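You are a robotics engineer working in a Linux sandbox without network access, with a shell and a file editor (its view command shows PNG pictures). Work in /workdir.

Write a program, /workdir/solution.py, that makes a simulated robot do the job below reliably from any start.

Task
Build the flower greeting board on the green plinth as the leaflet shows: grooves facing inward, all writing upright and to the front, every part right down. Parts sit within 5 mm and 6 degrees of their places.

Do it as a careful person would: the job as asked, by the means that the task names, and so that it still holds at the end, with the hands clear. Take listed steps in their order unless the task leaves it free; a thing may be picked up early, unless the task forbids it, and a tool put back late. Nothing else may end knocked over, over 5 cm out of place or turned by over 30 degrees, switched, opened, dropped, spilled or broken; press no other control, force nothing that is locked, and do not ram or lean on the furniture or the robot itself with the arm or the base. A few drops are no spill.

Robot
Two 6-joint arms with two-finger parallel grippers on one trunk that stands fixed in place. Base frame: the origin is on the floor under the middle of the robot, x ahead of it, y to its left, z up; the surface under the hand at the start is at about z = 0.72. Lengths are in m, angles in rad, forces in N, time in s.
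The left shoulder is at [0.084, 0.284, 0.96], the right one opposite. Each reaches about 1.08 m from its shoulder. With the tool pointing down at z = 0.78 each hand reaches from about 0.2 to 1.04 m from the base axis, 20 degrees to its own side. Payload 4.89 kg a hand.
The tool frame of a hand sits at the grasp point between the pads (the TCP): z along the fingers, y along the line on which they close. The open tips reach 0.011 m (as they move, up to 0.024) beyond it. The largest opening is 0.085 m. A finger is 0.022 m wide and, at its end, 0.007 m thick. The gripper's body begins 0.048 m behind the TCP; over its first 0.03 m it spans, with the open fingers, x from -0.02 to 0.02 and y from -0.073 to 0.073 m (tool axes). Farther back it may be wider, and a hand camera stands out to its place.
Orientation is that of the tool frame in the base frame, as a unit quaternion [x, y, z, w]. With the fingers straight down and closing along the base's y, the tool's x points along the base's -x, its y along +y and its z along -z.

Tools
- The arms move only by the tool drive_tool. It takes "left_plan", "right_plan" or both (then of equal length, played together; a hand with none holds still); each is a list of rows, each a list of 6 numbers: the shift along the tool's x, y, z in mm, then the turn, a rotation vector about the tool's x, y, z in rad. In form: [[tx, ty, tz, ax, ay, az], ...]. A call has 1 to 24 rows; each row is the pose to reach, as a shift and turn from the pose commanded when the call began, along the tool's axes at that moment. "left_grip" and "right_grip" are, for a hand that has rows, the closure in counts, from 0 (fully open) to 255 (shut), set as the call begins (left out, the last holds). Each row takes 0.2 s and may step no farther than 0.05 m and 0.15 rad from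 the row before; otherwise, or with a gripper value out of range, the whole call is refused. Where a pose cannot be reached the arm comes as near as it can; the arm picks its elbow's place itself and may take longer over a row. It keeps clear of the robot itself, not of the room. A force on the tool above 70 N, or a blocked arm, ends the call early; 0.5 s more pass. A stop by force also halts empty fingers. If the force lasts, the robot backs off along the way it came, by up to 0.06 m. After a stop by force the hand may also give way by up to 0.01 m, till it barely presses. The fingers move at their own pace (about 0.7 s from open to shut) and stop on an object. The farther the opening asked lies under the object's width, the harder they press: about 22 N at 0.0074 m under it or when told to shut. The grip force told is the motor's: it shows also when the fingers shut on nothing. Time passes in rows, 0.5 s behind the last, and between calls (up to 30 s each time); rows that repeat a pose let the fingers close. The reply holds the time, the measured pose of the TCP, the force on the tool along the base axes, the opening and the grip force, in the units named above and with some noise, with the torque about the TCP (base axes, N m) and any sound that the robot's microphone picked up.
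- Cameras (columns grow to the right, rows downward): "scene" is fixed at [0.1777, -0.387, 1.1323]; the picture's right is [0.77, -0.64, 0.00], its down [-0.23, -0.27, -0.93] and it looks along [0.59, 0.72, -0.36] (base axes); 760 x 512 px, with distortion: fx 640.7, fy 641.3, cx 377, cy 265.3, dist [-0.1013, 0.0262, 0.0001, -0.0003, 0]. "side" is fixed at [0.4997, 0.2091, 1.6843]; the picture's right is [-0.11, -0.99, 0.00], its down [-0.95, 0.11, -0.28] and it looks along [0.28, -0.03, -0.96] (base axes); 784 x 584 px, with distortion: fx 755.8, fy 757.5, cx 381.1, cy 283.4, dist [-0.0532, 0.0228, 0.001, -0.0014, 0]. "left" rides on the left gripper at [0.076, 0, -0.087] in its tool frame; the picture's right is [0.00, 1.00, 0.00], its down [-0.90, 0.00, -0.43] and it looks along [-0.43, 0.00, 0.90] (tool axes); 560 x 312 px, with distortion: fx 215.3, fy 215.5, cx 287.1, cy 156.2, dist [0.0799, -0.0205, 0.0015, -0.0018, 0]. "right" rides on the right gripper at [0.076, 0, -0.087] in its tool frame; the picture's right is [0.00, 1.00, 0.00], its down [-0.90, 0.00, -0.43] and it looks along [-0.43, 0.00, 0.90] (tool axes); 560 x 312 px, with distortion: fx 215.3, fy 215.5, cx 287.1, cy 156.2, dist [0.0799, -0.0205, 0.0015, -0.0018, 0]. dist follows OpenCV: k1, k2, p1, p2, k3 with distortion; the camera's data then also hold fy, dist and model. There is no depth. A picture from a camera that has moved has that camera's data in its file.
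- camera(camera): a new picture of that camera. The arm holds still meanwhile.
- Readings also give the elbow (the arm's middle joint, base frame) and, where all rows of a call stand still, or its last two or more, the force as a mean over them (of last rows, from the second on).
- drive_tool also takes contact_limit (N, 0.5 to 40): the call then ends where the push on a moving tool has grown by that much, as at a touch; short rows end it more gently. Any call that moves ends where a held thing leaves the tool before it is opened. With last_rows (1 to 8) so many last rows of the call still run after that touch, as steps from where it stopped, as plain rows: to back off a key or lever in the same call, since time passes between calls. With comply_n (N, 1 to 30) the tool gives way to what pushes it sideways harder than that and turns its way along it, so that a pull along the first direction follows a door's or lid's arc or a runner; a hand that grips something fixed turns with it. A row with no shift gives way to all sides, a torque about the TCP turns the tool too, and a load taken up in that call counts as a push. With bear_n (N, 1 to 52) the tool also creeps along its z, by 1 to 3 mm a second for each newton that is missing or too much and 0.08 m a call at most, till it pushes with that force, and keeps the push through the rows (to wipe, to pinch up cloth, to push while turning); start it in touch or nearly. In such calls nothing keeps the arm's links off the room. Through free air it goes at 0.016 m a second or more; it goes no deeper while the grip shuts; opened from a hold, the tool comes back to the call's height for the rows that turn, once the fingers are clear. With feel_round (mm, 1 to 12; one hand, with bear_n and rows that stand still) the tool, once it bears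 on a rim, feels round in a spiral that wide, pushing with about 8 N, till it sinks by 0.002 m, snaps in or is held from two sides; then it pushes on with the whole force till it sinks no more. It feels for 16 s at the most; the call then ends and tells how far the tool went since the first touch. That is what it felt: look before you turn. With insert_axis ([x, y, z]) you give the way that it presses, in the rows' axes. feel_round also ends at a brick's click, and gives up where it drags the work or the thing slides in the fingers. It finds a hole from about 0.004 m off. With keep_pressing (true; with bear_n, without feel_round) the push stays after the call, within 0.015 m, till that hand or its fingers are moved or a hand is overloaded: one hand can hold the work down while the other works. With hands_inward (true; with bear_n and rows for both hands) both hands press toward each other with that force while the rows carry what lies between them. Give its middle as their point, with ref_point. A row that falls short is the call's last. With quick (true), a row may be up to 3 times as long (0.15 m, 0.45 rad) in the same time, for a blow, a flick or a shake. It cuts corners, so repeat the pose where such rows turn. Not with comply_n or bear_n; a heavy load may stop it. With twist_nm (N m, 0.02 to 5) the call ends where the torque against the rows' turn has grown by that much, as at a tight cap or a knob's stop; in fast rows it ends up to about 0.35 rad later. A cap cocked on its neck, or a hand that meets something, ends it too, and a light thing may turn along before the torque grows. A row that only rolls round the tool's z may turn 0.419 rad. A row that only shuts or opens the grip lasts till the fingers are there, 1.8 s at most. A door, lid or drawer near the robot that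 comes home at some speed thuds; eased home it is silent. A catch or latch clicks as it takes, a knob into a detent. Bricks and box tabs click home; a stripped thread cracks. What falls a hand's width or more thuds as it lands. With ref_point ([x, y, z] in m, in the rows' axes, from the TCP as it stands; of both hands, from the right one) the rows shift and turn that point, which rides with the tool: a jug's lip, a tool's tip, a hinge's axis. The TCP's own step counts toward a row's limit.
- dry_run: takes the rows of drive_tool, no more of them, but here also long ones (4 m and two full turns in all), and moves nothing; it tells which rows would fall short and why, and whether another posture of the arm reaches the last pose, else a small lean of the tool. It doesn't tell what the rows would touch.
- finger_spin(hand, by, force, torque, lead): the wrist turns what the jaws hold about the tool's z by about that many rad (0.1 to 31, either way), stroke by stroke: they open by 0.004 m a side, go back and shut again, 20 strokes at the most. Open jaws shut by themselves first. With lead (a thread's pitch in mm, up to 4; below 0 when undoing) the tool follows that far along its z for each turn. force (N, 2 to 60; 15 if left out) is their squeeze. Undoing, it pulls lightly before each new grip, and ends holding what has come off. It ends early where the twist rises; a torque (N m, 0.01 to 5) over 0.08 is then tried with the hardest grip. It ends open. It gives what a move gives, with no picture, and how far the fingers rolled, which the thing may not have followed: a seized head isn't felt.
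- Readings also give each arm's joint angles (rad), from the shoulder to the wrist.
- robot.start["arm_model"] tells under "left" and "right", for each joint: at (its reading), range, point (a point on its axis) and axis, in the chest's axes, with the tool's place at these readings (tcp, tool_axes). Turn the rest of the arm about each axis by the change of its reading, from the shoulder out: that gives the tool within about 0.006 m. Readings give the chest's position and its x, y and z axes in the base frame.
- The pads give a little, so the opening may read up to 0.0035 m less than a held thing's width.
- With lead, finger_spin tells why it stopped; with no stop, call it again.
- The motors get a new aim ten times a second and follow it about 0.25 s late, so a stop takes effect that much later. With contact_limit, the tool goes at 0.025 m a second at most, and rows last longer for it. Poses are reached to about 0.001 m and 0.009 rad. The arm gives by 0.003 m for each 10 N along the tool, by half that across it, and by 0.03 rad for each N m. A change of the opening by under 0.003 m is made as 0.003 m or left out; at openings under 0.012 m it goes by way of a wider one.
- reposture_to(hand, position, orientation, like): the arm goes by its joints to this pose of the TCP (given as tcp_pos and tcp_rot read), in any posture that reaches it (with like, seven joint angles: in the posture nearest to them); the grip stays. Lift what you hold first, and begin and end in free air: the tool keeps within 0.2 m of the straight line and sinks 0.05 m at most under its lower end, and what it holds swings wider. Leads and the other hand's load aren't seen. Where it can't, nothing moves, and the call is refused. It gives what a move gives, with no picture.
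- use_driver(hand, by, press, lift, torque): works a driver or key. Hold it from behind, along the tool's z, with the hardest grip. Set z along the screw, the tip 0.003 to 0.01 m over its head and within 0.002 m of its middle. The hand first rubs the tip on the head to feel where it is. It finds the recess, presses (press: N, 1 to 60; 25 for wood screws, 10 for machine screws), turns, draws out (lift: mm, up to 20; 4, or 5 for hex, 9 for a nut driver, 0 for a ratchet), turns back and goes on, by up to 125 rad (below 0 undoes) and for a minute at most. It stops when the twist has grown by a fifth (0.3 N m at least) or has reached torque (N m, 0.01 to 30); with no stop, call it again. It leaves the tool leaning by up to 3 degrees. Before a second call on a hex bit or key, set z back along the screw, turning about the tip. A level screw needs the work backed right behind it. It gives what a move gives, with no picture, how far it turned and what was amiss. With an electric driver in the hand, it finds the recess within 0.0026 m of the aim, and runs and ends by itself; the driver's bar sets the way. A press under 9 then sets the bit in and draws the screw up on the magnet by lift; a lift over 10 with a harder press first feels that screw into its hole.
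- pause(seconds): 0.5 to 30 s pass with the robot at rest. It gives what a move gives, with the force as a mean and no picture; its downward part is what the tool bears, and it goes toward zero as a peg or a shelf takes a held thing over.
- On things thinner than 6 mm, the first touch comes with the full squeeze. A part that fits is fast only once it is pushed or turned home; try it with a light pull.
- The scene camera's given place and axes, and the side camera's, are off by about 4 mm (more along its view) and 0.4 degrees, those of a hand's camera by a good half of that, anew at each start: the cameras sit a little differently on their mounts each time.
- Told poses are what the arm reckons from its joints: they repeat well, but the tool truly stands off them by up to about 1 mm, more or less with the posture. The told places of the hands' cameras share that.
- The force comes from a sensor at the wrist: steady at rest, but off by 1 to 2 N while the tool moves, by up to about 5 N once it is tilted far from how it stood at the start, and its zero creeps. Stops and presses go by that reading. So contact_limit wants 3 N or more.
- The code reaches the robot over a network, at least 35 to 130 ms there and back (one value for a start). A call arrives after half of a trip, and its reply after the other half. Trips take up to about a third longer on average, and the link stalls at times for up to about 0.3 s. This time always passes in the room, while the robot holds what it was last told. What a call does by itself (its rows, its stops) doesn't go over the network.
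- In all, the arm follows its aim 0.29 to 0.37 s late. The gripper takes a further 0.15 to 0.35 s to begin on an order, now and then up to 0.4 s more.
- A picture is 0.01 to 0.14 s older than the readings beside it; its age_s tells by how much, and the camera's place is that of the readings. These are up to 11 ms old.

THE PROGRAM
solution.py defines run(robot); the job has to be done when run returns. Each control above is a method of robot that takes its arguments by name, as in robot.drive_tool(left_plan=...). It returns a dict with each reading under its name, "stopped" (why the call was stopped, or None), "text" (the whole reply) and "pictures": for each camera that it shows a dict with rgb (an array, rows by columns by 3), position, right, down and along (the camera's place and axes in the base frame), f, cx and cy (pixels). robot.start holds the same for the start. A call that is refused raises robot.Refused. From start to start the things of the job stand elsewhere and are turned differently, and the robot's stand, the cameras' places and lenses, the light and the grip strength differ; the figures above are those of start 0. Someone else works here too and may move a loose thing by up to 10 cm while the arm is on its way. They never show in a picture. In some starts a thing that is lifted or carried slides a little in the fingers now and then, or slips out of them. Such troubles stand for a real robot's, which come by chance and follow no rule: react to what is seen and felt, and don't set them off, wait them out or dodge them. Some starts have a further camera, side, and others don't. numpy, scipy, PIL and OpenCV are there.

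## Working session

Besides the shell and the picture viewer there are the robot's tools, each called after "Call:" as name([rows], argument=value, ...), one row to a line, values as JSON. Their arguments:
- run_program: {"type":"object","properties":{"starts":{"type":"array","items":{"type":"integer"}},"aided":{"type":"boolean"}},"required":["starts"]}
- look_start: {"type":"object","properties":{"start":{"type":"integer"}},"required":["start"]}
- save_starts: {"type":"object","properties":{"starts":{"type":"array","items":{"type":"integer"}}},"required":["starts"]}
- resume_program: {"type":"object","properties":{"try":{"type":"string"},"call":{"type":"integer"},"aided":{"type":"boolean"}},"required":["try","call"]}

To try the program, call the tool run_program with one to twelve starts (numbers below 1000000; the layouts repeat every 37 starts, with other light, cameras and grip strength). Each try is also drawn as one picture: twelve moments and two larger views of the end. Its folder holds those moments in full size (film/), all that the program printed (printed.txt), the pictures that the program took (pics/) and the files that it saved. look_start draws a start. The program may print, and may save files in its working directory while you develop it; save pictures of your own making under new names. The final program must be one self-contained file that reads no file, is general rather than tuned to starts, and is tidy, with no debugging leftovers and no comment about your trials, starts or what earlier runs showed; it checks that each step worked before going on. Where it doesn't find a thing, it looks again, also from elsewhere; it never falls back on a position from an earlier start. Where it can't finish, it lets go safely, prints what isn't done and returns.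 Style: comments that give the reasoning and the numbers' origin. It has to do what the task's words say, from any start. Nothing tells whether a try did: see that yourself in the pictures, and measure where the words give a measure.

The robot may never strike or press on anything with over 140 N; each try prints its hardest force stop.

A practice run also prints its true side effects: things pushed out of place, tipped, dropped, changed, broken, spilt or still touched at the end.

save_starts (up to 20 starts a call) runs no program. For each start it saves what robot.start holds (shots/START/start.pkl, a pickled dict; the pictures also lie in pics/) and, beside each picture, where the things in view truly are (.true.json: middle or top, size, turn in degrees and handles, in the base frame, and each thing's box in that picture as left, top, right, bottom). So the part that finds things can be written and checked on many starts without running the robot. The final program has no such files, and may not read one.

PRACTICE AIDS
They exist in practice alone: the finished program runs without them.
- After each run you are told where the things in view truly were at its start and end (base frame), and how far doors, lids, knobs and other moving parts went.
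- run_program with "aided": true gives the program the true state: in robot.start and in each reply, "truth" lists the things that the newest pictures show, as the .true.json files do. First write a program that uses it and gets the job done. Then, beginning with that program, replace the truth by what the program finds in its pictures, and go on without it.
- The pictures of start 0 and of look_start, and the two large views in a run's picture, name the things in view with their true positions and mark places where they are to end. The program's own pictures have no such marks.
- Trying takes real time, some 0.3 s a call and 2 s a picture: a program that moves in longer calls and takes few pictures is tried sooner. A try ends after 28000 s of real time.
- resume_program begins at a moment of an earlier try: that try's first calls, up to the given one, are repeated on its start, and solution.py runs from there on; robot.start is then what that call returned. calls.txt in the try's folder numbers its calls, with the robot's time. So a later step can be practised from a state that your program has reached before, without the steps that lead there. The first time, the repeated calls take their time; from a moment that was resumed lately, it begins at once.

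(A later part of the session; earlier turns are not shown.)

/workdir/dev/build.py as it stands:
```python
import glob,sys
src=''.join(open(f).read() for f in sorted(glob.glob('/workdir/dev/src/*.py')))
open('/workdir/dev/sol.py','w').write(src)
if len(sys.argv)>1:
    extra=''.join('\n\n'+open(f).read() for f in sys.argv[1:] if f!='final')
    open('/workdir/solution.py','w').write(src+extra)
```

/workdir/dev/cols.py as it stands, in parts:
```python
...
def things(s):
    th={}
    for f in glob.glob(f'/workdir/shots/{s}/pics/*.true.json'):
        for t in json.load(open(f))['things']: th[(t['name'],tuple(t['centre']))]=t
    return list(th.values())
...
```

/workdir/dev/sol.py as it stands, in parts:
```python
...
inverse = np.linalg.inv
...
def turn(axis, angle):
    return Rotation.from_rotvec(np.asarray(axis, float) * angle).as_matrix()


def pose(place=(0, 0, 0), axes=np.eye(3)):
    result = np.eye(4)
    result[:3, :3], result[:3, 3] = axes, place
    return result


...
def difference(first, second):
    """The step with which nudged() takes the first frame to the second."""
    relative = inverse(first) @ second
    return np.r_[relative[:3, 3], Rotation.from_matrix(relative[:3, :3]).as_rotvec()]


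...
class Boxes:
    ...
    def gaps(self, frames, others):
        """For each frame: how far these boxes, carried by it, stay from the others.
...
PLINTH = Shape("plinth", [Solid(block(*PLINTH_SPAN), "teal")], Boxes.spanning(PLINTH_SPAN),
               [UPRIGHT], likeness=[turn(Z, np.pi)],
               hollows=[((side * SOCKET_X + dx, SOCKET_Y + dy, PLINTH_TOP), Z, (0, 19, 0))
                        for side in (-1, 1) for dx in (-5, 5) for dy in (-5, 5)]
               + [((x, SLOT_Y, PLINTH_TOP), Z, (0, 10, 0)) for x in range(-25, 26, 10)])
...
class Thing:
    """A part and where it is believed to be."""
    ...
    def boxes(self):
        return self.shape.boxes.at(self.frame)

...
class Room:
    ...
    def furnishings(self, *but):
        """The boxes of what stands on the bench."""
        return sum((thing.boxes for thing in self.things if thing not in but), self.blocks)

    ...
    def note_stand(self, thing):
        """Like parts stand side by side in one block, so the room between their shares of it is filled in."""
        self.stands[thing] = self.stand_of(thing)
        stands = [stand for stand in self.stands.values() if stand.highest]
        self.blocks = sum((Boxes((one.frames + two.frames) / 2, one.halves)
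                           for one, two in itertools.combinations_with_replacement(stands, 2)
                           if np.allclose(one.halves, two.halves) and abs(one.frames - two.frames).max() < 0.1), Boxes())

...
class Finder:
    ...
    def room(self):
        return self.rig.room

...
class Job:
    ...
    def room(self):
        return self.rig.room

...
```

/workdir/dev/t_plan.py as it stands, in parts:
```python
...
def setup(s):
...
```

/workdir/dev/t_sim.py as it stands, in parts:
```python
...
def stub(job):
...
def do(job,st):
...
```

```bash
cd /workdir/dev; export PYTHONPATH=.:$PYTHONPATH; cat t_plan.py | head -70; cat > t_lay.py <<'EOF'
from t_sim import *
np.set_printoptions(suppress=True,linewidth=200,precision=0)
for s in range(37):
    with contextlib.redirect_stdout(io.StringIO()): job=setup(s)
    B=S.inverse(job.room.bench); b=job.room.bench
    def q(t): f=B@t.frame; return '(%3d %3d %4d)'%(f[0,3]*1e3,f[1,3]*1e3,np.degrees(np.arctan2(f[1,0],f[0,0])))
    L=[t for t in job.room.things if t.shape is S.LEAFLET]
    print('%2d bench %4d %4d %4d'%(s,b[0,3]*1e3,b[1,3]*1e3,np.degrees(np.arctan2(b[1,0],b[0,0]))),'pl',q(job.plinth),'cr',q(job.steps[4].part),'posy',*[q(st.part)[:8]+')' for st in job.steps[5:7]],'leaf',*[q(t) for t in L[:1]])
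EOF
python t_lay.py
```

```text
from fake import *
from cols import things
import time
np.set_printoptions(suppress=True,linewidth=170,precision=2)
def setup(s):
    job=S.Job(Fake(s)); T=truths([things(s)] if isinstance(things(s),list) else [list(things(s).values())])
    red=[t for sh,t in T if sh is S.RED_PANEL][0]
    B=S.pose([*red['centre'][:2],0.72],S.turn(S.Z,np.radians(red['yaw'])))@S.pose((-.135,-.068,0))
    room=job.rig.room=S.Room(B); room.surveyed=0.95
    lf=[S.apply(S.inverse(B),t['centre']) for t in things(s) if 'leaflet' in t['name'] and 'flower' in t['name']]
    x,y=(lf[0][0],lf[0][1]-.0965) if lf else {23:(.28,.34),29:(.225,.328)}.get(s,(.25,.325))
    for p in ((x,y,0),(.95,.335,0)): room.things.append(S.Thing(S.LEAFLET,B@S.pose(p)))
    room.clutter=S.Boxes.spanning([(765,120,0),(950,250,100)]).at(B)
    for th in [job.plinth]+[st.part for st in job.steps]:
        m=[x for x in T if x[0] is th.shape]
        if not m: print(s,'no truth',th.shape.name); continue
        T.pop([x is m[0] for x in T].index(True)); th.frame=trueframe(m[0][1],th.shape); th.sides_known=True; room.things.append(th); room.note_stand(th)
    return job
def first(g):
    try: return next(g,None)
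    except S.Trouble as t: print(t)
if __name__=='__main__':
  for s in map(int,sys.argv[1:]):
    job=setup(s); out=[]; t0=time.time()
    p=job.plinth.frame; job.check_plinth=job.fit_with_board=lambda *a:None; job.find_plinth=lambda:None; out.append('%.1f'%job.front_cost(p,.004)); job.make_room()
    if job.plinth.frame is not p: out.append('PUSHED(%s,%.1f,%.1f)'%((1e3*S.difference(p,job.plinth.frame)).round(),job.front_cost(job.plinth.frame,.002),job.front_cost(job.plinth.frame,.004)))
    for st in job.steps:
        if st.part in job.room.things:
            lift=S.lift_for(st.part,job.room); c=first(job.pick_choices(st,lift))
            if c is None: out.append('NONE')
            else:
                arm,g,w=c; t0_=arm.tool; arm.tool=st.part.frame@g; arm.held=st.part; arm.gap=w; hc=job.hover_choices(arm,st); arm.gap=.085; arm.held=None; arm.tool=t0_
                t1=np.degrees(np.arccos(-(st.part.frame@g)[2,2].clip(-1,1)))
                out.append('%s%d%s'%(arm.name[0],round(t1),'' if hc else 'PASS'))
        else: job.room.things.append(st.part); out.append('-')
        st.part.frame=job.plinth.frame@st.seat
    print(s,' '.join(out),'%.0fs'%(time.time()-t0),flush=True)
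 0 bench  549  540  -89 pl (320 209    3) cr (413  99  176) posy (535 252) (542 317) leaf (250 325    0)
 1 bench  600  490  -89 pl (366 232   -2) cr (394  96  -15) posy (553 255) (577 362) leaf (250 321    0)
 2 bench  549  490  -89 pl (313 263    1) cr (405 113  -12) posy (635 281) (519 241) leaf (220 342    0)
 3 bench  549  490  -89 pl (339 239    0) cr (414  83 -164) posy (537 359) (591 290) leaf (242 311    0)
 4 bench  600  540  -89 pl (324 255   -4) cr (411 108  -23) posy (518 297) (548 234) leaf (250 325    0)
 5 bench  600  490  -89 pl (354 250    9) cr (387  58 -175) posy (456 133) (678 282) leaf (250 324    0)
 6 bench   77  700  -45 pl (303 229    9) cr (376  64   -2) posy (612  24) (477 206) leaf (236 327    0)
 7 bench  549  490  -89 pl (353 260   -5) cr (372  71    1) posy (696  70) (532 294) leaf (250 324    0)
 8 bench  549  490  -89 pl (377 260    2) cr (393  49    7) posy (459 137) (737  73) leaf (250 324    0)
 9 bench  947  170 -135 pl (388 239   -9) cr (403  45    0) posy (570  29) (412 114) leaf (250 324    0)
10 bench  947  170 -135 pl (313 227   -2) cr (404  98   11) posy (432  20) (517 246) leaf (250 324    0)
11 bench  600  490  -89 pl (367 216    5) cr (391  74   12) posy (529 350) (642 297) leaf (250 324    0)
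12 bench  549  540  -89 pl (330 211    2) cr (385  84   -9) posy (557 349) (682  86) leaf (234 292    0)
13 bench  549  490  -89 pl (331 236  -16) cr (378  39   -2) posy (724  49) (526 377) leaf (250 324    0)
14 bench  549  490  -89 pl (326 219   -9) cr (374  78    0) posy (573 253) (661 259) leaf (250 324    0)
15 bench  600  590  -89 pl (330 234   -7) cr (383 129    1) posy (633 304) (580  20) leaf (250 325    0)
16 bench  549  490  -89 pl (337 250   -7) cr (393  40    3) posy (381 145) (732  45) leaf (250 324    0)
17 bench  549  490  -89 pl (361 216    6) cr (409  74  175) posy (544 302) (678 134) leaf (250 324    0)
18 bench  600  540  -89 pl (365 251   -3) cr (390  69    0) posy (410 146) (468  22) leaf (250 325    0)
19 bench  600  490  -89 pl (391 217   -7) cr (396  76  171) posy (636 293) (639  30) leaf (250 324    0)
20 bench  600  490  -89 pl (322 237    0) cr (396  52   -6) posy (534 314) (411 120) leaf (250 324    0)
21 bench  549  540  -89 pl (379 260    3) cr (412  51    2) posy (496 149) (411 148) leaf (250 325    0)
22 bench  600  540  -89 pl (336 246   -8) cr (206  22 -178) posy (474 111) (523 359) leaf (250 325    0)
23 bench  700  -77 -135 pl (296 234 -166) cr (418  55    1) posy (526 123) (490 238) leaf (280 340    0)
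24 bench  549  540  -89 pl (378 200    6) cr (392  52   -4) posy (660 280) (689  62) leaf (250 325    0)
25 bench  600  490  -89 pl (335 243  -13) cr (373  78   29) posy (660 134) (612 262) leaf (250 324    0)
26 bench  549  490  -89 pl (323 239   -5) cr (367  39    9) posy (516 125) (322 122) leaf (231 338    0)
27 bench  549  490  -89 pl (310 223    5) cr (365  84    3) posy (540 276) (697  35) leaf (250 324    0)
28 bench  549  490  -89 pl (386 242    3) cr (381  71    3) posy (342 136) (585 320) leaf (250 324    0)
29 bench  549  590  -89 pl (265 247 -174) cr (389  89   -8) posy (474 277) (613 231) leaf (225 328    0)
30 bench  549  490  -89 pl (283 235   -4) cr (384  38   -2) posy (329 129) (462 208) leaf (250 324    0)
31 bench  549  490  -89 pl (351 243    8) cr (384  64 -175) posy (569 325) (356 132) leaf (250 324    0)
32 bench  700  -77 -135 pl (313 239    3) cr (412  55  -10) posy (641 311) (399 130) leaf (249 325    0)
33 bench  600  590  -89 pl (366 226    5) cr (393  89  176) posy (547 312) (680 230) leaf (250 325    0)
34 bench  549  490  -89 pl (328 230  -10) cr (366  93   -6) posy (508 266) (641 348) leaf (250 324    0)
35 bench  700  -77 -135 pl (400 242 -175) cr (370  44 -175) posy (477 134) (707  65) leaf (249 325    0)
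36 bench  600  490  -89 pl (310 224   -5) cr (406  42    4) posy (559  33) (489 172) leaf (250 324    0)
```

```bash
cd /workdir/dev; export PYTHONPATH=.:$PYTHONPATH; cat > t_cross.py <<'EOF'
"""t_cross.py "range(..)" : the job's logic on made-up layouts: things of one layout, the stand of another, plinth at random"""
from t_sim import *
def made(n):
    rng=np.random.default_rng(5000+n)
    with contextlib.redirect_stdout(io.StringIO()):
        b=int(rng.integers(37)); job=setup(b)
        while 1:
            a=int(rng.integers(37)); src=setup(a)
            if all(st.part in src.room.things for st in src.steps): break
    B=job.room.bench; M=B@S.inverse(src.room.bench); room=job.room
    room.things=[]; room.stands={}
    for t in src.room.things[:2]: room.things.append(S.Thing(S.LEAFLET,M@t.frame))
    for t,u in zip([job.plinth]+[s.part for s in job.steps],[src.plinth]+[s.part for s in src.steps]):
        t.frame=M@u.frame; t.sides_known=True; room.things.append(t); room.note_stand(t)
    rev=rng.random()<.15
    for _ in range(500):
        f=B@S.pose((rng.uniform(.27,.4),rng.uniform(.2,.265),0),S.turn(S.Z,np.pi*rev+np.radians(np.clip(rng.normal(0,8),-17,17))))
        if S.PLINTH.boxes.gaps(f[None],room.furnishings(job.plinth))[0]>.004: job.plinth.frame=f; break
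    q=S.inverse(B)@job.plinth.frame
    return job,'%d a%d b%d bench(%d %d %d) pl(%d %d %d)'%(n,a,b,B[0,3]*1e3,B[1,3]*1e3,np.degrees(np.arctan2(B[1,0],B[0,0])),q[0,3]*1e3,q[1,3]*1e3,np.degrees(np.arctan2(q[1,0],q[0,0])))
if __name__=='__main__':
  for n in eval(sys.argv[1]):
    job,name=made(n); stub(job); p=job.plinth.frame; out=[do(job,st) for st in job.steps]
    if job.plinth.frame is not p: out.append('PUSHED%s'%(S.difference(p,job.plinth.frame)[[1,5]]*[1e3,57.3]).round())
    print(name,' '.join(out),flush=True)
EOF
python build.py; export OMP_NUM_THREADS=1 OPENBLAS_NUM_THREADS=1; (timeout 3000 python t_cross.py "range(0,120,2)" > cross_a.txt 2>&1 &) ; (timeout 3000 python t_cross.py "range(1,120,2)" > cross_b.txt 2>&1 &); sleep 560; cat cross_a.txt cross_b.txt | cut -c1-260
```

```text
0 a2 b16 bench(549 490 -89) pl(335 246 -11) l0/18 r0/18 l7/5 l7/5 l0/32 r30/34 r22/34 r22/64
2 a16 b26 bench(549 490 -89) pl(300 248 0) l0/18 l0/18 l7/5 l7/5 l0/32 l22/34 l22/34 r22/64
4 a3 b0 bench(549 540 -89) pl(290 241 2) l0/18 l0/18 l7/5 l0/5 l0/32 r37/34 l22/34 r22/64
6 a31 b9 bench(947 170 -135) pl(334 228 -8) r14/18 r0/18 r22/5 r14/5 r0/32 r37/34 l22/34 r22/64
8 a20 b27 bench(549 490 -89) pl(366 243 0) l0/18 l0/18 l7/5 l7/5 l0/32 r22/34 l22/34 r22/64
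10 a14 b9 bench(947 170 -135) pl(340 248 175) r0/18 r7/18 r14/5>l72/5>r9/5 r22/5>l71/5>r19/5 r0/32 r22/34 r22/34 r22/64 PUSHED[ 35. -20.]
12 a32 b9 bench(947 170 -135) pl(303 229 6) r22/18 r0/18 r22/5 r14/5 r0/32 r22/34 r22/34 r22/64
14 a23 b16 bench(549 490 -89) pl(270 257 0) l0/18 l0/18 l7/5 l7/5 l0/32 l22/34 l22/34 r22/64
16 a27 b25 bench(600 490 -89) pl(305 244 7) l0/18 l14/18 l7/5 l7/5 l0/32 l22/34 l22/34 r22/64
18 a13 b17 bench(549 490 -89) pl(379 222 9) l7/18 l0/18 l7/5 l7/5 l0/32 r22/34 r22/34 r22/64
20 a20 b18 bench(600 540 -89) pl(383 229 -167) l7/18 l7/18 l7/5 l0/5 l0/32 r15/34>l96/34>r67/6>l84/34 l22/34 l0/64>r87/3>l61/64 PUSHED[35. 20.]
22 a21 b5 bench(600 490 -89) pl(393 257 3) l0/18 r15/18 l7/5 l7/5 l0/32 r22/34 l22/34 r22/64
1 a8 b4 bench(600 540 -89) pl(278 237 1) l0/18 l7/18 l7/5 l0/5 l0/32 l22/34 l22/34 l26/64
3 a14 b9 bench(947 170 -135) pl(353 246 178) r0/18 r7/18 r0/5 r22/5>l99/5>r11/5 r0/32 r22/34 r22/34 r22/64 PUSHED[ 35. -20.]
5 a8 b30 bench(549 490 -89) pl(303 237 -5) l0/18 l0/18 l7/5 l7/5 l0/32 l22/34 l22/34 r22/64
```

```bash
cd /workdir/dev; cat src/10_base.py src/20_arm_shape.py
```

```text
"""Builds the flower greeting board in the leaflet's order: posts, red panel, blue panel, crown,
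posies, name card.

Each part goes through the same loop: find it by colour, measure it by fitting its outline, plan a
grasp that suits both the picking and the placing, carry it, let the other hand's camera check how it
lies in the fingers, lower it by feel, and look that it sits. A part that has fallen is searched for in
any pose and, where one grasp cannot right it, passed from hand to hand.

Lengths are in m and angles in rad. A pose is a 4 x 4 matrix in the base frame.
"""
import contextlib
import functools
import itertools

import cv2
import numpy as np
from scipy import ndimage
from scipy.linalg import block_diag
from scipy.sparse.csgraph import dijkstra
from scipy.spatial import ConvexHull
from scipy.spatial.transform import Rotation

X, Y, Z = np.eye(3)
BENCH_Z = 0.72
HANDS = ("left", "right")
inverse = np.linalg.inv


class Trouble(Exception):
    """A step did not go as planned; the job looks again and retries."""


class PlinthMoved(Trouble):
    """The plinth has to be found anew."""


SETBACKS = (Trouble, ValueError)  # a picture that shows nothing of use can leave a fit without a solution


# ---------------------------------------------------------------------------------------- geometry

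def turn(axis, angle):
    return Rotation.from_rotvec(np.asarray(axis, float) * angle).as_matrix()


def pose(place=(0, 0, 0), axes=np.eye(3)):
    result = np.eye(4)
    result[:3, :3], result[:3, 3] = axes, place
    return result


def apply(frame, points):
    return np.asarray(points, float) @ frame[:3, :3].T + frame[:3, 3]


def shifted(frame, by):
    return pose(frame[:3, 3] + by, frame[:3, :3])


def nudged(frame, step):
    """The frame shifted by step[:3] and turned by step[3:], both in its own axes."""
    return frame @ pose(step[:3], Rotation.from_rotvec(step[3:]).as_matrix())


def difference(first, second):
    """The step with which nudged() takes the first frame to the second."""
    relative = inverse(first) @ second
    return np.r_[relative[:3, 3], Rotation.from_matrix(relative[:3, :3]).as_rotvec()]


def apart(first, second):
    """Distance and angle between two frames."""
    step = difference(first, second)
    return np.linalg.norm(step[:3]), np.linalg.norm(step[3:])


def between(first, second, shares):
    """Frames at these shares of the straight way from one frame to another."""
    step, shares = difference(first, second), np.asarray(shares, float)[:, None]
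    frames = np.tile(np.eye(4), (len(shares), 1, 1))
    frames[:, :3, :3] = Rotation.from_rotvec(shares * step[3:]).as_matrix()
    frames[:, :3, 3] = shares * step[:3]
    return first @ frames


def unit(vectors):
    return vectors / np.maximum(np.linalg.norm(vectors, axis=-1, keepdims=True), 1e-12)


def wrap(angle):
    return (angle + np.pi) % (2 * np.pi) - np.pi


class Boxes:
    """A set of oriented boxes: their frames and half sizes."""

    def __init__(self, frames=(), halves=()):
        self.frames = np.array(frames, float).reshape(-1, 4, 4)
        self.halves = np.array(halves, float).reshape(-1, 3)

    @classmethod
    def spanning(cls, *corner_pairs):
        """Boxes along the axes, each given by two opposite corners in mm."""
        pairs = np.array(corner_pairs, float) / 1000
        return cls([pose((a + b) / 2) for a, b in pairs], [abs(b - a) / 2 for a, b in pairs])

    def __add__(self, other):
        return Boxes(np.r_[self.frames, other.frames], np.r_[self.halves, other.halves])

    def at(self, frame):
        return Boxes(frame @ self.frames, self.halves)

    def grown(self, by):
        return Boxes(self.frames, self.halves + by)

    @property
    def highest(self):
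        return (self.frames[:, 2, 3] + np.sum(abs(self.frames[:, 2, :3]) * self.halves, axis=1)).max(initial=0)

    def near(self, points, radius):
        """Those boxes that may come within the radius of the points."""
        low, high = points.reshape(-1, 3).min(0, initial=9) - radius, points.reshape(-1, 3).max(0, initial=-9) + radius
        middles, spans = self.frames[:, :3, 3], np.einsum("bij,bj->bi", abs(self.frames[:, :3, :3]), self.halves)
        close = np.all((middles + spans > low) & (middles - spans < high), axis=1)
        return Boxes(self.frames[close], self.halves[close])

    def local(self, points):
        """Points (..., 3) in each box's own axes: (..., box, 3)."""
        axes = self.frames[:, :3, :3]
        return np.tensordot(points, axes, (-1, 1)) - np.einsum("bi,bij->bj", self.frames[:, :3, 3], axes)

    def distance(self, points):
        """Each point's distance to the nearest box, below 0 inside."""
        over = np.abs(self.local(points)) - self.halves
        each = np.linalg.norm(np.maximum(over, 0), axis=-1) + np.minimum(over.max(-1), 0)
        return each.min(-1, initial=1.0)

    def entry(self, eye, ways):
        """How far each unit way leads from the eye till it meets a box (slab test); 9 m if it meets none."""
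        ranges = np.full(len(ways), 9.0)
        for frame, half in zip(self.frames, self.halves):
            offset = frame[:3, 3] - eye
            along = ways @ offset
            near = np.flatnonzero(offset @ offset - np.maximum(along, 0) ** 2 < half @ half)
            start, way = -offset @ frame[:3, :3], ways[near] @ frame[:3, :3] + 1e-12
            first, second = (-half - start) / way, (half - start) / way
            enter, leave = np.minimum(first, second).max(1), np.maximum(first, second).min(1)
            ranges[near] = np.where((enter < leave) & (leave > 0), np.minimum(ranges[near], enter), ranges[near])
        return ranges

    def hide(self, eye, points):
        return self.entry(eye, unit(points - eye)) < np.linalg.norm(points - eye, axis=1)

    def gaps(self, frames, others):
        """For each frame: how far these boxes, carried by it, stay from the others.

        The widest gap along the 15 separating axes of a pair, which never overstates the distance.
        Pairs that are far apart anyway are left out, so gaps are told up to 0.03 m only.
        """
        if len(frames) > 100:  # in portions, to spare memory
            return np.concatenate([self.gaps(half, others) for half in np.array_split(frames, 2)])
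        result = np.full(len(frames), 0.03)
        mine = frames[:, None] @ self.frames
        others = others.near(mine[..., :3, 3], np.linalg.norm(self.halves, axis=1).max() + 0.03)
        over = np.maximum(np.abs(others.local(mine[..., :3, 3])) - others.halves, 0)
        near = np.linalg.norm(over, axis=-1) - np.linalg.norm(self.halves, axis=1)[:, None] < 0.03
        n, i, j = np.nonzero(near)
        a, b = mine[n, i], others.frames[j]
        axes_a, axes_b = a[:, :3, :3].swapaxes(1, 2), b[:, :3, :3].swapaxes(1, 2)
        crossed = np.cross(axes_a[:, :, None], axes_b[:, None]).reshape(-1, 9, 3)
        axes = np.concatenate([axes_a, axes_b, unit(crossed)], axis=1)
        gap = (np.abs(axes @ (a[:, :3, 3:] - b[:, :3, 3:]))
               - np.abs(axes @ a[:, :3, :3]) @ self.halves[i][..., None]
               - np.abs(axes @ b[:, :3, :3]) @ others.halves[j][..., None])[..., 0]
        gap[:, 6:][np.linalg.norm(crossed, axis=-1) < 1e-6] = -1
        np.minimum.at(result, n, gap.max(1))
        return result


# ------------------------------------------------------------------------------- the robot's shape

FULL_GAP = 0.085
CAMERA_PLACE = np.array([0.076, 0, -0.087])  # in the tool frame, from the robot's data
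CAMERA_PITCH = np.arcsin(0.43)               # the camera looks this far in from the tool's z
# The platform between the shoulders and its mast, measured from above.
TRUNK = Boxes.spanning([(-120, -560, 0), (185, 560, 800)], [(-120, -40, 800), (-40, 40, 1600)])


def tip_reach(gap):
    """How far the finger tips stand beyond the TCP: they swing on 57 mm links, 24 mm when shut."""
    return 0.024 - 0.057 + np.sqrt(0.057 ** 2 - (gap / 2 - 0.006) ** 2)


def finger_boxes(gap):
    """Pads, finger backs, knuckle links and palm at this opening, measured with the other hand's camera."""
    half, tip, share = 500 * gap, 1000 * tip_reach(gap), gap / FULL_GAP
    knuckle = np.array([0, 56 + 10 * share, -62 - 24 * share])
    finger = np.array([0, half + 21 + 6 * share, tip - 46])
    boxes = Boxes.spanning([(-19, -42, -100), (19, 42, -75)], [(-19, -22, -75), (19, 22, -46)])
    for side in (1, -1):
        flip = np.array([1, side, 1])
        boxes += Boxes.spanning(flip * [(-11, half, tip - 38), (11, half + 7.5, tip)],
                                flip * [(-8, half, tip - 38), (8, half + 13, tip - 6)],
                                flip * [(-18, half + 1, tip - 52), (18, half + 22, tip - 36)])
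        inner = (np.array([0, 13, -80]), np.array([0, half + 9, tip - 45]), 20)
        for start, end, width in ((knuckle, finger, 16), inner):
            way = flip * (end - start)
            frame = pose(flip * (start + end) / 2000, turn(X, np.arctan2(-way[1], way[2])))
            boxes += Boxes([frame], [np.array([width, 8, np.linalg.norm(way) / 2 + 7]) / 1000])
    return boxes


def hand_boxes(gap):
    """The fingers with the camera, its bracket and the plug box on the other side."""
    mount = turn(Y, -CAMERA_PITCH)
    return (finger_boxes(gap) + Boxes.spanning([(-58, -20, -121), (-30, 20, -80)])
            + Boxes([pose((0.0835, 0, -0.099), mount), pose((0.055, 0, -0.112), mount)],
                    [(0.015, 0.016, 0.015), (0.022, 0.008, 0.007)]))


class Linkage:
    """Closed-form kinematics of one arm in its elbow-up posture, with lengths from its arm_model."""

    # Balls that cover the links: (from point, to point, how many, radius). Points as in solve().
    LINKS = ((0, 1, 7, 0.062), (1, 2, 2, 0.066), (2, 3, 8, 0.048), (4, 5, 5, 0.046),
             (5, 6, 3, 0.044), (7, 8, 7, 0.041))
    RADII = np.concatenate([[radius] * count for _, _, count, radius in LINKS])

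    def __init__(self, model, chest):
        points, across = np.array(model["point"]) + chest, np.array(model["axis"][1])
        self.base = points[0]
        self.offsets = (points - self.base) @ across
        flat = points - np.outer(self.offsets, across)
        self.upper, self.fore = np.linalg.norm(flat[3] - flat[1]), np.linalg.norm(flat[4] - flat[3])
        last_axis = np.array(model["axis"][6])
        self.wrist = np.linalg.norm(np.cross(points[6] - points[5], last_axis))
        self.tool = abs((np.array(model["tcp"]) + chest - points[5]) @ last_axis)
        self.roll_limit, self.nod_range = model["range"][6][1], model["range"][4]

    def solve(self, tools):
        """For tool poses: whether each is in easy reach, the last joint's angle, and the balls' centres."""
        along, side = tools[:, :3, 2], self.offsets[5]
        centre = tools[:, :3, 3] - self.tool * along
        reach = centre - self.base
        radius = np.maximum(np.hypot(reach[:, 0], reach[:, 1]), abs(side))
        heading = np.arctan2(reach[:, 1], reach[:, 0]) - np.arcsin(side / radius)
        ahead = np.stack([np.cos(heading), np.sin(heading), 0 * heading], 1)
        across = np.cross(Z, ahead)
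        bend = np.cross(along, across)
        fifth = unit(bend)
        wrist = centre - self.wrist * fifth
        out, up = np.sum((wrist - self.base) * ahead, 1), wrist[:, 2] - self.base[2]
        cosine = (out ** 2 + up ** 2 - self.upper ** 2 - self.fore ** 2) / (2 * self.upper * self.fore)
        knee = np.arccos(np.clip(cosine, -1, 1))
        lean = np.arctan2(out, up) - np.arctan2(self.fore * np.sin(knee),
                                                self.upper + self.fore * np.cos(knee))
        elbow = self.base + self.upper * (np.sin(lean)[:, None] * ahead + np.cos(lean)[:, None] * Z)
        roll = np.arctan2(np.sum(fifth * tools[:, :3, 1], 1), -np.sum(fifth * tools[:, :3, 0], 1))
        nod = lean + knee + np.arctan2(fifth[:, 2], np.sum(fifth * ahead, 1))  # the first wrist joint
        # Margins: the elbow neither stretched nor folded, the wrist away from its singular posture
        # and not turned back on itself, the hand not folded against the forearm, the joints short of their stops.
        good = ((knee > 0.3) & (knee < 2.7) & (lean > -1.3) & (radius > 0.19)
                & (np.linalg.norm(bend, axis=1) > 0.35) & (np.sum(fifth * ahead, 1) > -0.3)
                & (np.sum(along * across, 1) * np.sign(side) > -0.8)
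                & (nod > self.nod_range[0] + 0.15) & (nod < self.nod_range[1] - 0.15)
                & (np.abs(roll) < self.roll_limit - 0.06))
        inner, outer = self.offsets[1] * across, self.offsets[3] * across
        forearm_end = wrist - side * across + outer
        points = (self.base + inner, elbow + inner, elbow + outer, forearm_end,
                  forearm_end - 0.035 * np.sign(side) * across, wrist - 0.012 * fifth,
                  centre + 0.005 * fifth, centre - 0.012 * along, tools[:, :3, 3] - 0.125 * along)
        balls = [points[a] + share * (points[b] - points[a])
                 for a, b, count, _ in self.LINKS for share in np.linspace(0, 1, count)]
        # The body ends flat at 0.1 m behind the TCP; the last ball also covers its rim.
        return good, roll, np.stack(balls, 1)
```

```bash
cd /workdir/dev; cat src/30_view.py; sed -n 1,95p src/40_shapes.py; awk 'length>120{print FILENAME":"FNR": "length}' src/*.py; cat build.py
```

```text
# ---------------------------------------------------------------------------------------- pictures

WOOD_TINT = np.array([1.25, 1.0, 0.68])  # the bench top's colour in neutral light


def ramp(value, zero, one):
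    return np.clip((value - zero) / (one - zero), 0, 1)


def colour_classes(rgb):
    """How surely each pixel has each colour, 0 to 255, for a picture scaled to the bench's tint.

    The logarithms of red/green and green/blue hardly change with shading. Wood lies near the line
    yellowness = 1.8 * redness, from the lit top to its darkest sides; gold lies well above it.
    """
    red, green, blue = np.moveaxis(cv2.GaussianBlur(rgb, (0, 0), 0.6) + 0.04, -1, 0)
    redness, yellowness = np.log(red / green), np.log(green / blue)
    lit = ramp(np.maximum(red, np.maximum(green, blue)), 0.08, 0.16)
    golden = ramp(yellowness - 1.8 * redness, 0.2, 0.4)
    greenish = ramp(redness, 0.04, -0.08)
    glare = ramp(green, 0.8, 1.1) * ramp(redness, -0.15, -0.08)  # overexposed yellow loses its red
    # An upright white face takes on some of the bench's warmth, which itself is 0.58 by this sum.
    neutral = (ramp(abs(redness - 0.08), 0.19, 0.13) * ramp(abs(yellowness - 0.11), 0.2, 0.14)
               * ramp(redness + yellowness, 0.5, 0.43))
    classes = {
        "teal": (ramp(redness - 0.3 * np.maximum(yellowness - 0.25, 0), 0.04, -0.06)  # its sides look olive
                 * ramp(yellowness, 0, 0.1) * ramp(yellowness, 0.65, 0.52) * ramp(green, 1.3, 1)),
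        "leaf": greenish * ramp(yellowness, 0.2, 0.35) * ramp(green, 1.2, 0.9),
        "gold": golden * ramp(yellowness, 0.22, 0.35) * np.maximum(1 - greenish, glare),
        "amber": ramp(yellowness, 0.45, 0.6) * ramp(redness, 0.08, 0.15),
        "olive": ramp(green, 0.46, 0.36) * ramp(redness, 0.28, 0.2) * ramp(yellowness, 0.1, 0.2),
        "red": ramp(redness, 0.4, 0.6) * ramp(yellowness, 0.4, 0.25),
        "blue": ramp(yellowness, -0.05, -0.2) * ramp(redness, 0.25, 0.1),
        "pink": ramp(redness, 0.15, 0.28) * ramp(yellowness, 0.22, 0.12) * ramp(red, 0.35, 0.55),
        "white": neutral * ramp(green, 0.3, 0.5),
        "pale": neutral,  # white, in light or shade
        "wood": ramp(redness, 0.1, 0.15) * ramp(redness, 0.55, 0.45) * ramp(yellowness, 0.2, 0.27) * (1 - golden),
    }
    classes["petal"] = np.minimum(classes["pink"] + 0.6 * classes["white"] + 0.5 * classes["leaf"], 1)
    return np.stack([(255 * classes[name] * lit).astype(np.uint8) for name in COLOURS], -1)


COLOURS = ("teal", "leaf", "gold", "red", "blue", "white", "pale", "wood", "petal", "amber", "olive")
# In shade, lit by the bench alone, these colours turn into others, too common to search by.
SHADES = {"gold": "amber", "teal": "olive", "leaf": "olive"}


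class Camera:
    """What is learnt about one camera: its colour cast, and how it truly sits on its mount."""

    def __init__(self, name):
        self.name, self.gain, self.wood_pixels = name, np.full(3, 1 / 150), 0
        self.error, self.rays = np.zeros(6), None
        # The robot's data: 4 mm and 0.4 degrees, more along the view; a hand's a good half of that.
        spread = np.array([0.004, 0.004, 0.008, 0.007, 0.007, 0.007]) * (0.6 if name in HANDS else 1)
        self.information = np.diag(spread ** -2)

    def balanced(self, rgb):
        """The picture scaled so that the bench has WOOD_TINT, judged from the best sight of it so far."""
        red, green, blue = np.moveaxis(rgb + 1, -1, 0)
        wood = (abs(red / green - 1.25) < 0.13) & (abs(blue / green - 0.74) < 0.12) & (green > 70)
        if wood.sum() > max(self.wood_pixels, 2000):
            self.wood_pixels, self.gain = wood.sum(), WOOD_TINT / np.median(rgb[wood], axis=0)
        return (rgb * self.gain).astype(np.float32)


class View:
    """One picture, with its colours sorted and the robot's own place in it worked out."""

    NUMBERS = itertools.count()

    def __init__(self, camera, picture, robot_boxes):
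        self.camera, self.error, self.name = camera, np.zeros(6), (camera.name, next(self.NUMBERS))
        axes = np.array([picture["right"], picture["down"], picture["along"]], float).T
        self.told = pose(picture["position"], Rotation.from_matrix(axes).as_matrix())
        self.focal = np.array([picture["f"], picture.get("fy", picture["f"])])
        self.centre = np.array([picture["cx"], picture["cy"]])
        self.lens = np.array(picture.get("dist", np.zeros(5)), float)
        self.rgb = camera.balanced(picture["rgb"].astype(np.float32))
        self.size = np.array(self.rgb.shape[1::-1])
        self.colours = colour_classes(self.rgb)
        if camera.rays is None:
            grid = np.stack(np.meshgrid(*[np.arange(0.5, n, 2) for n in self.size]), -1)
            flat = cv2.undistortPoints(((grid - self.centre) / self.focal).reshape(-1, 1, 2), np.eye(3), self.lens)
            camera.rays = unit(np.dstack([flat.reshape(grid.shape), np.ones(grid.shape[:2])]))
        self.robot_ranges = self.ranges(robot_boxes)

    @property
    def frame(self):
        return nudged(self.told, self.camera.error + self.error)

    def layer(self, colour):
        """How surely each pixel has the named colour, 0 to 1."""
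        return self.colours[..., COLOURS.index(colour)] / np.float32(255)

    def project(self, points):
        """Pixel (column, row) of each point, and whether that lies in the picture."""
        local = apply(inverse(self.frame), points)
        flat = local[..., :2] / np.maximum(local[..., 2:], 0.005)
        # Far outside the picture the lens polynomial folds back, so it is held at the corners' radius.
        square = np.minimum((flat ** 2).sum(-1, keepdims=True), ((0.55 * self.size / self.focal) ** 2).sum())
        k1, k2, p1, p2, k3 = self.lens
        slant = np.array([p2, p1])
        swell = 1 + square * (k1 + square * (k2 + square * k3)) + 2 * np.clip(flat, -2, 2) @ slant[:, None]
        pixels = (flat * swell + square * slant) * self.focal + self.centre
        return pixels, (local[..., 2] > 0.02) & np.all((pixels >= 0) & (pixels <= self.size - 1), -1)

    def locate(self, points):
        """The row and column where each point shows, and whether it shows well before any part of the robot."""
        pixels, shown = self.project(points)
        column, row = np.moveaxis(np.clip(np.rint(pixels), 0, self.size - 1).astype(int), -1, 0)
        ranges = np.linalg.norm(points - self.told[:3, 3], axis=-1)
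        return row, column, shown & (ranges < self.robot_ranges[row, column] - 0.04)

    def ranges(self, boxes):
        """For each pixel: how far off the boxes are there, worked out at every second pixel."""
        frame, rays = self.frame, self.camera.rays
        ranges = boxes.entry(frame[:3, 3], rays.reshape(-1, 3) @ frame[:3, :3].T).astype(np.float32)
        return cv2.resize(ranges.reshape(rays.shape[:2]), tuple(self.size), interpolation=cv2.INTER_NEAREST)


# ------------------------------------------------------------------------------- the parts' shapes

def block(low, high):
    return list(itertools.product(*zip(low, high)))


def lathe(*profile):
    """Corners of a round solid with these (radius, height) rings."""
    angles = np.arange(14) * 2 * np.pi / 14
    return [(radius * np.cos(a), radius * np.sin(a), height) for radius, height in profile for a in angles]


class Solid:
    """A convex piece of a part, from its corners in mm. `rough` is how far its outline may stray."""

    def __init__(self, corners, colour, back=None, rough=0.0):
        self.hull, self.looks, self.rough = ConvexHull(np.array(corners, float) / 1000), (colour, back), rough
        self.normals, self.offsets = self.hull.equations[:, :3], self.hull.equations[:, 3]
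        self.colours = np.where(self.normals[:, 1] > 0.99, COLOURS.index(back or colour), COLOURS.index(colour))

    def at(self, frame):
        return Solid(1000 * apply(frame, self.hull.points), *self.looks, self.rough)

    def hides(self, eye, points):
        """Which points lie behind it or in it, by more than the 0.2 mm that spares its own edges."""
        out_eye, out = (p @ self.normals.T + self.offsets + 0.0002 for p in (eye, points))
        share = out_eye / np.where(out_eye == out, 1e-12, out_eye - out)
        enter = np.where(out < out_eye, share, 0).max(1)
        return enter < np.minimum(np.where(out > out_eye, share, 1).min(1), 1)

    def patches(self, count, random):
        """Points spread over the faces, as rows: place, normal, area, colour."""
        corners = self.hull.points[self.hull.simplices]
        areas = np.linalg.norm(np.cross(corners[:, 1] - corners[:, 0], corners[:, 2] - corners[:, 0]), axis=1) / 2
        faces = np.searchsorted(np.cumsum(areas) / areas.sum(), (np.arange(count) + 0.5) / count)
        places = np.einsum("nk,nki->ni", random.dirichlet((1, 1, 1), count), corners[faces])
        return np.c_[places, self.normals[faces], np.full(count, areas.sum() / count), self.colours[faces]]

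    def edges(self):
        """Points some 4 mm apart on the edges, as rows: place, the piece of edge that each stands for, both
        faces' normals, the roughness, both faces' colours, and a further colour that may show there."""
        rows, shade = [], COLOURS.index(SHADES.get(self.looks[0], self.looks[0]))
        for face, neighbours in enumerate(self.hull.neighbors):
            for pair in ([face, other] for other in neighbours[neighbours > face]):
                if np.dot(*self.normals[pair]) < 0.9999:
                    start, end = self.hull.points[np.intersect1d(*self.hull.simplices[pair])]
                    count = max(1, round(np.linalg.norm(end - start) / 0.004))
                    piece = (end - start) / count
                    rows += [(*start + (i + 0.5) * piece, *piece, *self.normals[pair].flat, self.rough,
                              *self.colours[pair], shade) for i in range(count)]
        return np.array(rows)


class Shape:
    """A kind of thing. Its origin is the middle of its foot, z is up and its front faces -y.

    rests:    its orientations at rest, but for the turn about the vertical
    likeness: the turns about its middle that leave its outline as it is, but are not the same
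    symmetry: the turns about its middle that change nothing
    hollows:  dark openings that tell the likenesses apart, as (middle, normal, step to the plain face)
    grips:    where it can be held, as (point, closing axis, width, cost)
    stand:    the wooden block that it stands in, in the kit
    """

    def __init__(self, name, solids, boxes, rests, likeness=(), symmetry=(), hollows=(), grips=(), stand=Boxes()):
        self.name, self.solids, self.boxes, self.grips, self.stand = name, solids, boxes, grips, stand
        self.rests, self.corners = np.array(rests), np.concatenate([s.hull.points[s.hull.vertices] for s in solids])
        low, high = self.corners.min(0), self.corners.max(0)
        self.middle, self.size, self.length = (low + high) / 2, high - low, (high - low).max()
        self.likeness, self.symmetry = (np.array([pose(self.middle - axes @ self.middle, axes)
                                                  for axes in (UPRIGHT, *turns)]) for turns in (likeness, symmetry))
        # Marks come in rows, within which they are compared. Each has its place, normal and brightness.
        self.marks = np.array([[(*np.add(middle, light * np.array(step)) / 1000, *normal, light) for light in (0, 1)]
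                               for middle, normal, step in hollows])
        self.slides = np.zeros((1, 3))  # the shifts at which they are looked for
        random, area = np.random.default_rng(0), sum(s.hull.area for s in solids)
        patches = np.concatenate([s.patches(round(140 * s.hull.area / area), random) for s in solids])
        buried = [(patches[:, :3] + 0.001 * patches[:, 3:6]) @ s.normals.T + s.offsets < 0 for s in solids]
        self.patches = patches[~np.any([b.all(1) for b in buried], axis=0)]
        self.edges = np.concatenate([s.edges() for s in solids])
        self.colours = {COLOURS[int(colour)] for colour in self.patches[:, 7]}
        self.steady = len(rests) == 1  # it never falls over


def flat_part(name, size, colours, grips, stand):
    span = np.multiply(size, (-0.5, -0.5, 0)), np.multiply(size, (0.5, 0.5, 1))
    return Shape(name, [Solid(block(*span), *colours)], Boxes.spanning(span),
                 [UPRIGHT, turn(X, QUARTER), turn(X, -QUARTER), turn(Y, QUARTER)],
                 likeness=[turn(axis, np.pi) for axis in (Z, Y, X)], grips=grips, stand=Boxes.spanning(stand))


# Sizes in mm, measured in the hand cameras' pictures.
UPRIGHT, QUARTER = np.eye(3), np.pi / 2
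src/50_fit.py:184: 121
src/60_room.py:55: 121
src/60_room.py:73: 121
src/60_room.py:92: 124
src/60_room.py:206: 121
src/60_room.py:208: 122
src/70_arm.py:28: 121
src/85_find.py:67: 121
src/85_find.py:99: 121
src/85_find.py:107: 122
src/90_job.py:156: 124
src/90_job.py:188: 122
src/90_job.py:447: 121
src/90_job.py:650: 122
import glob,sys
src=''.join(open(f).read() for f in sorted(glob.glob('/workdir/dev/src/*.py')))
open('/workdir/dev/sol.py','w').write(src)
if len(sys.argv)>1:
    extra=''.join('\n\n'+open(f).read() for f in sys.argv[1:] if f!='final')
    open('/workdir/solution.py','w').write(src+extra)
```

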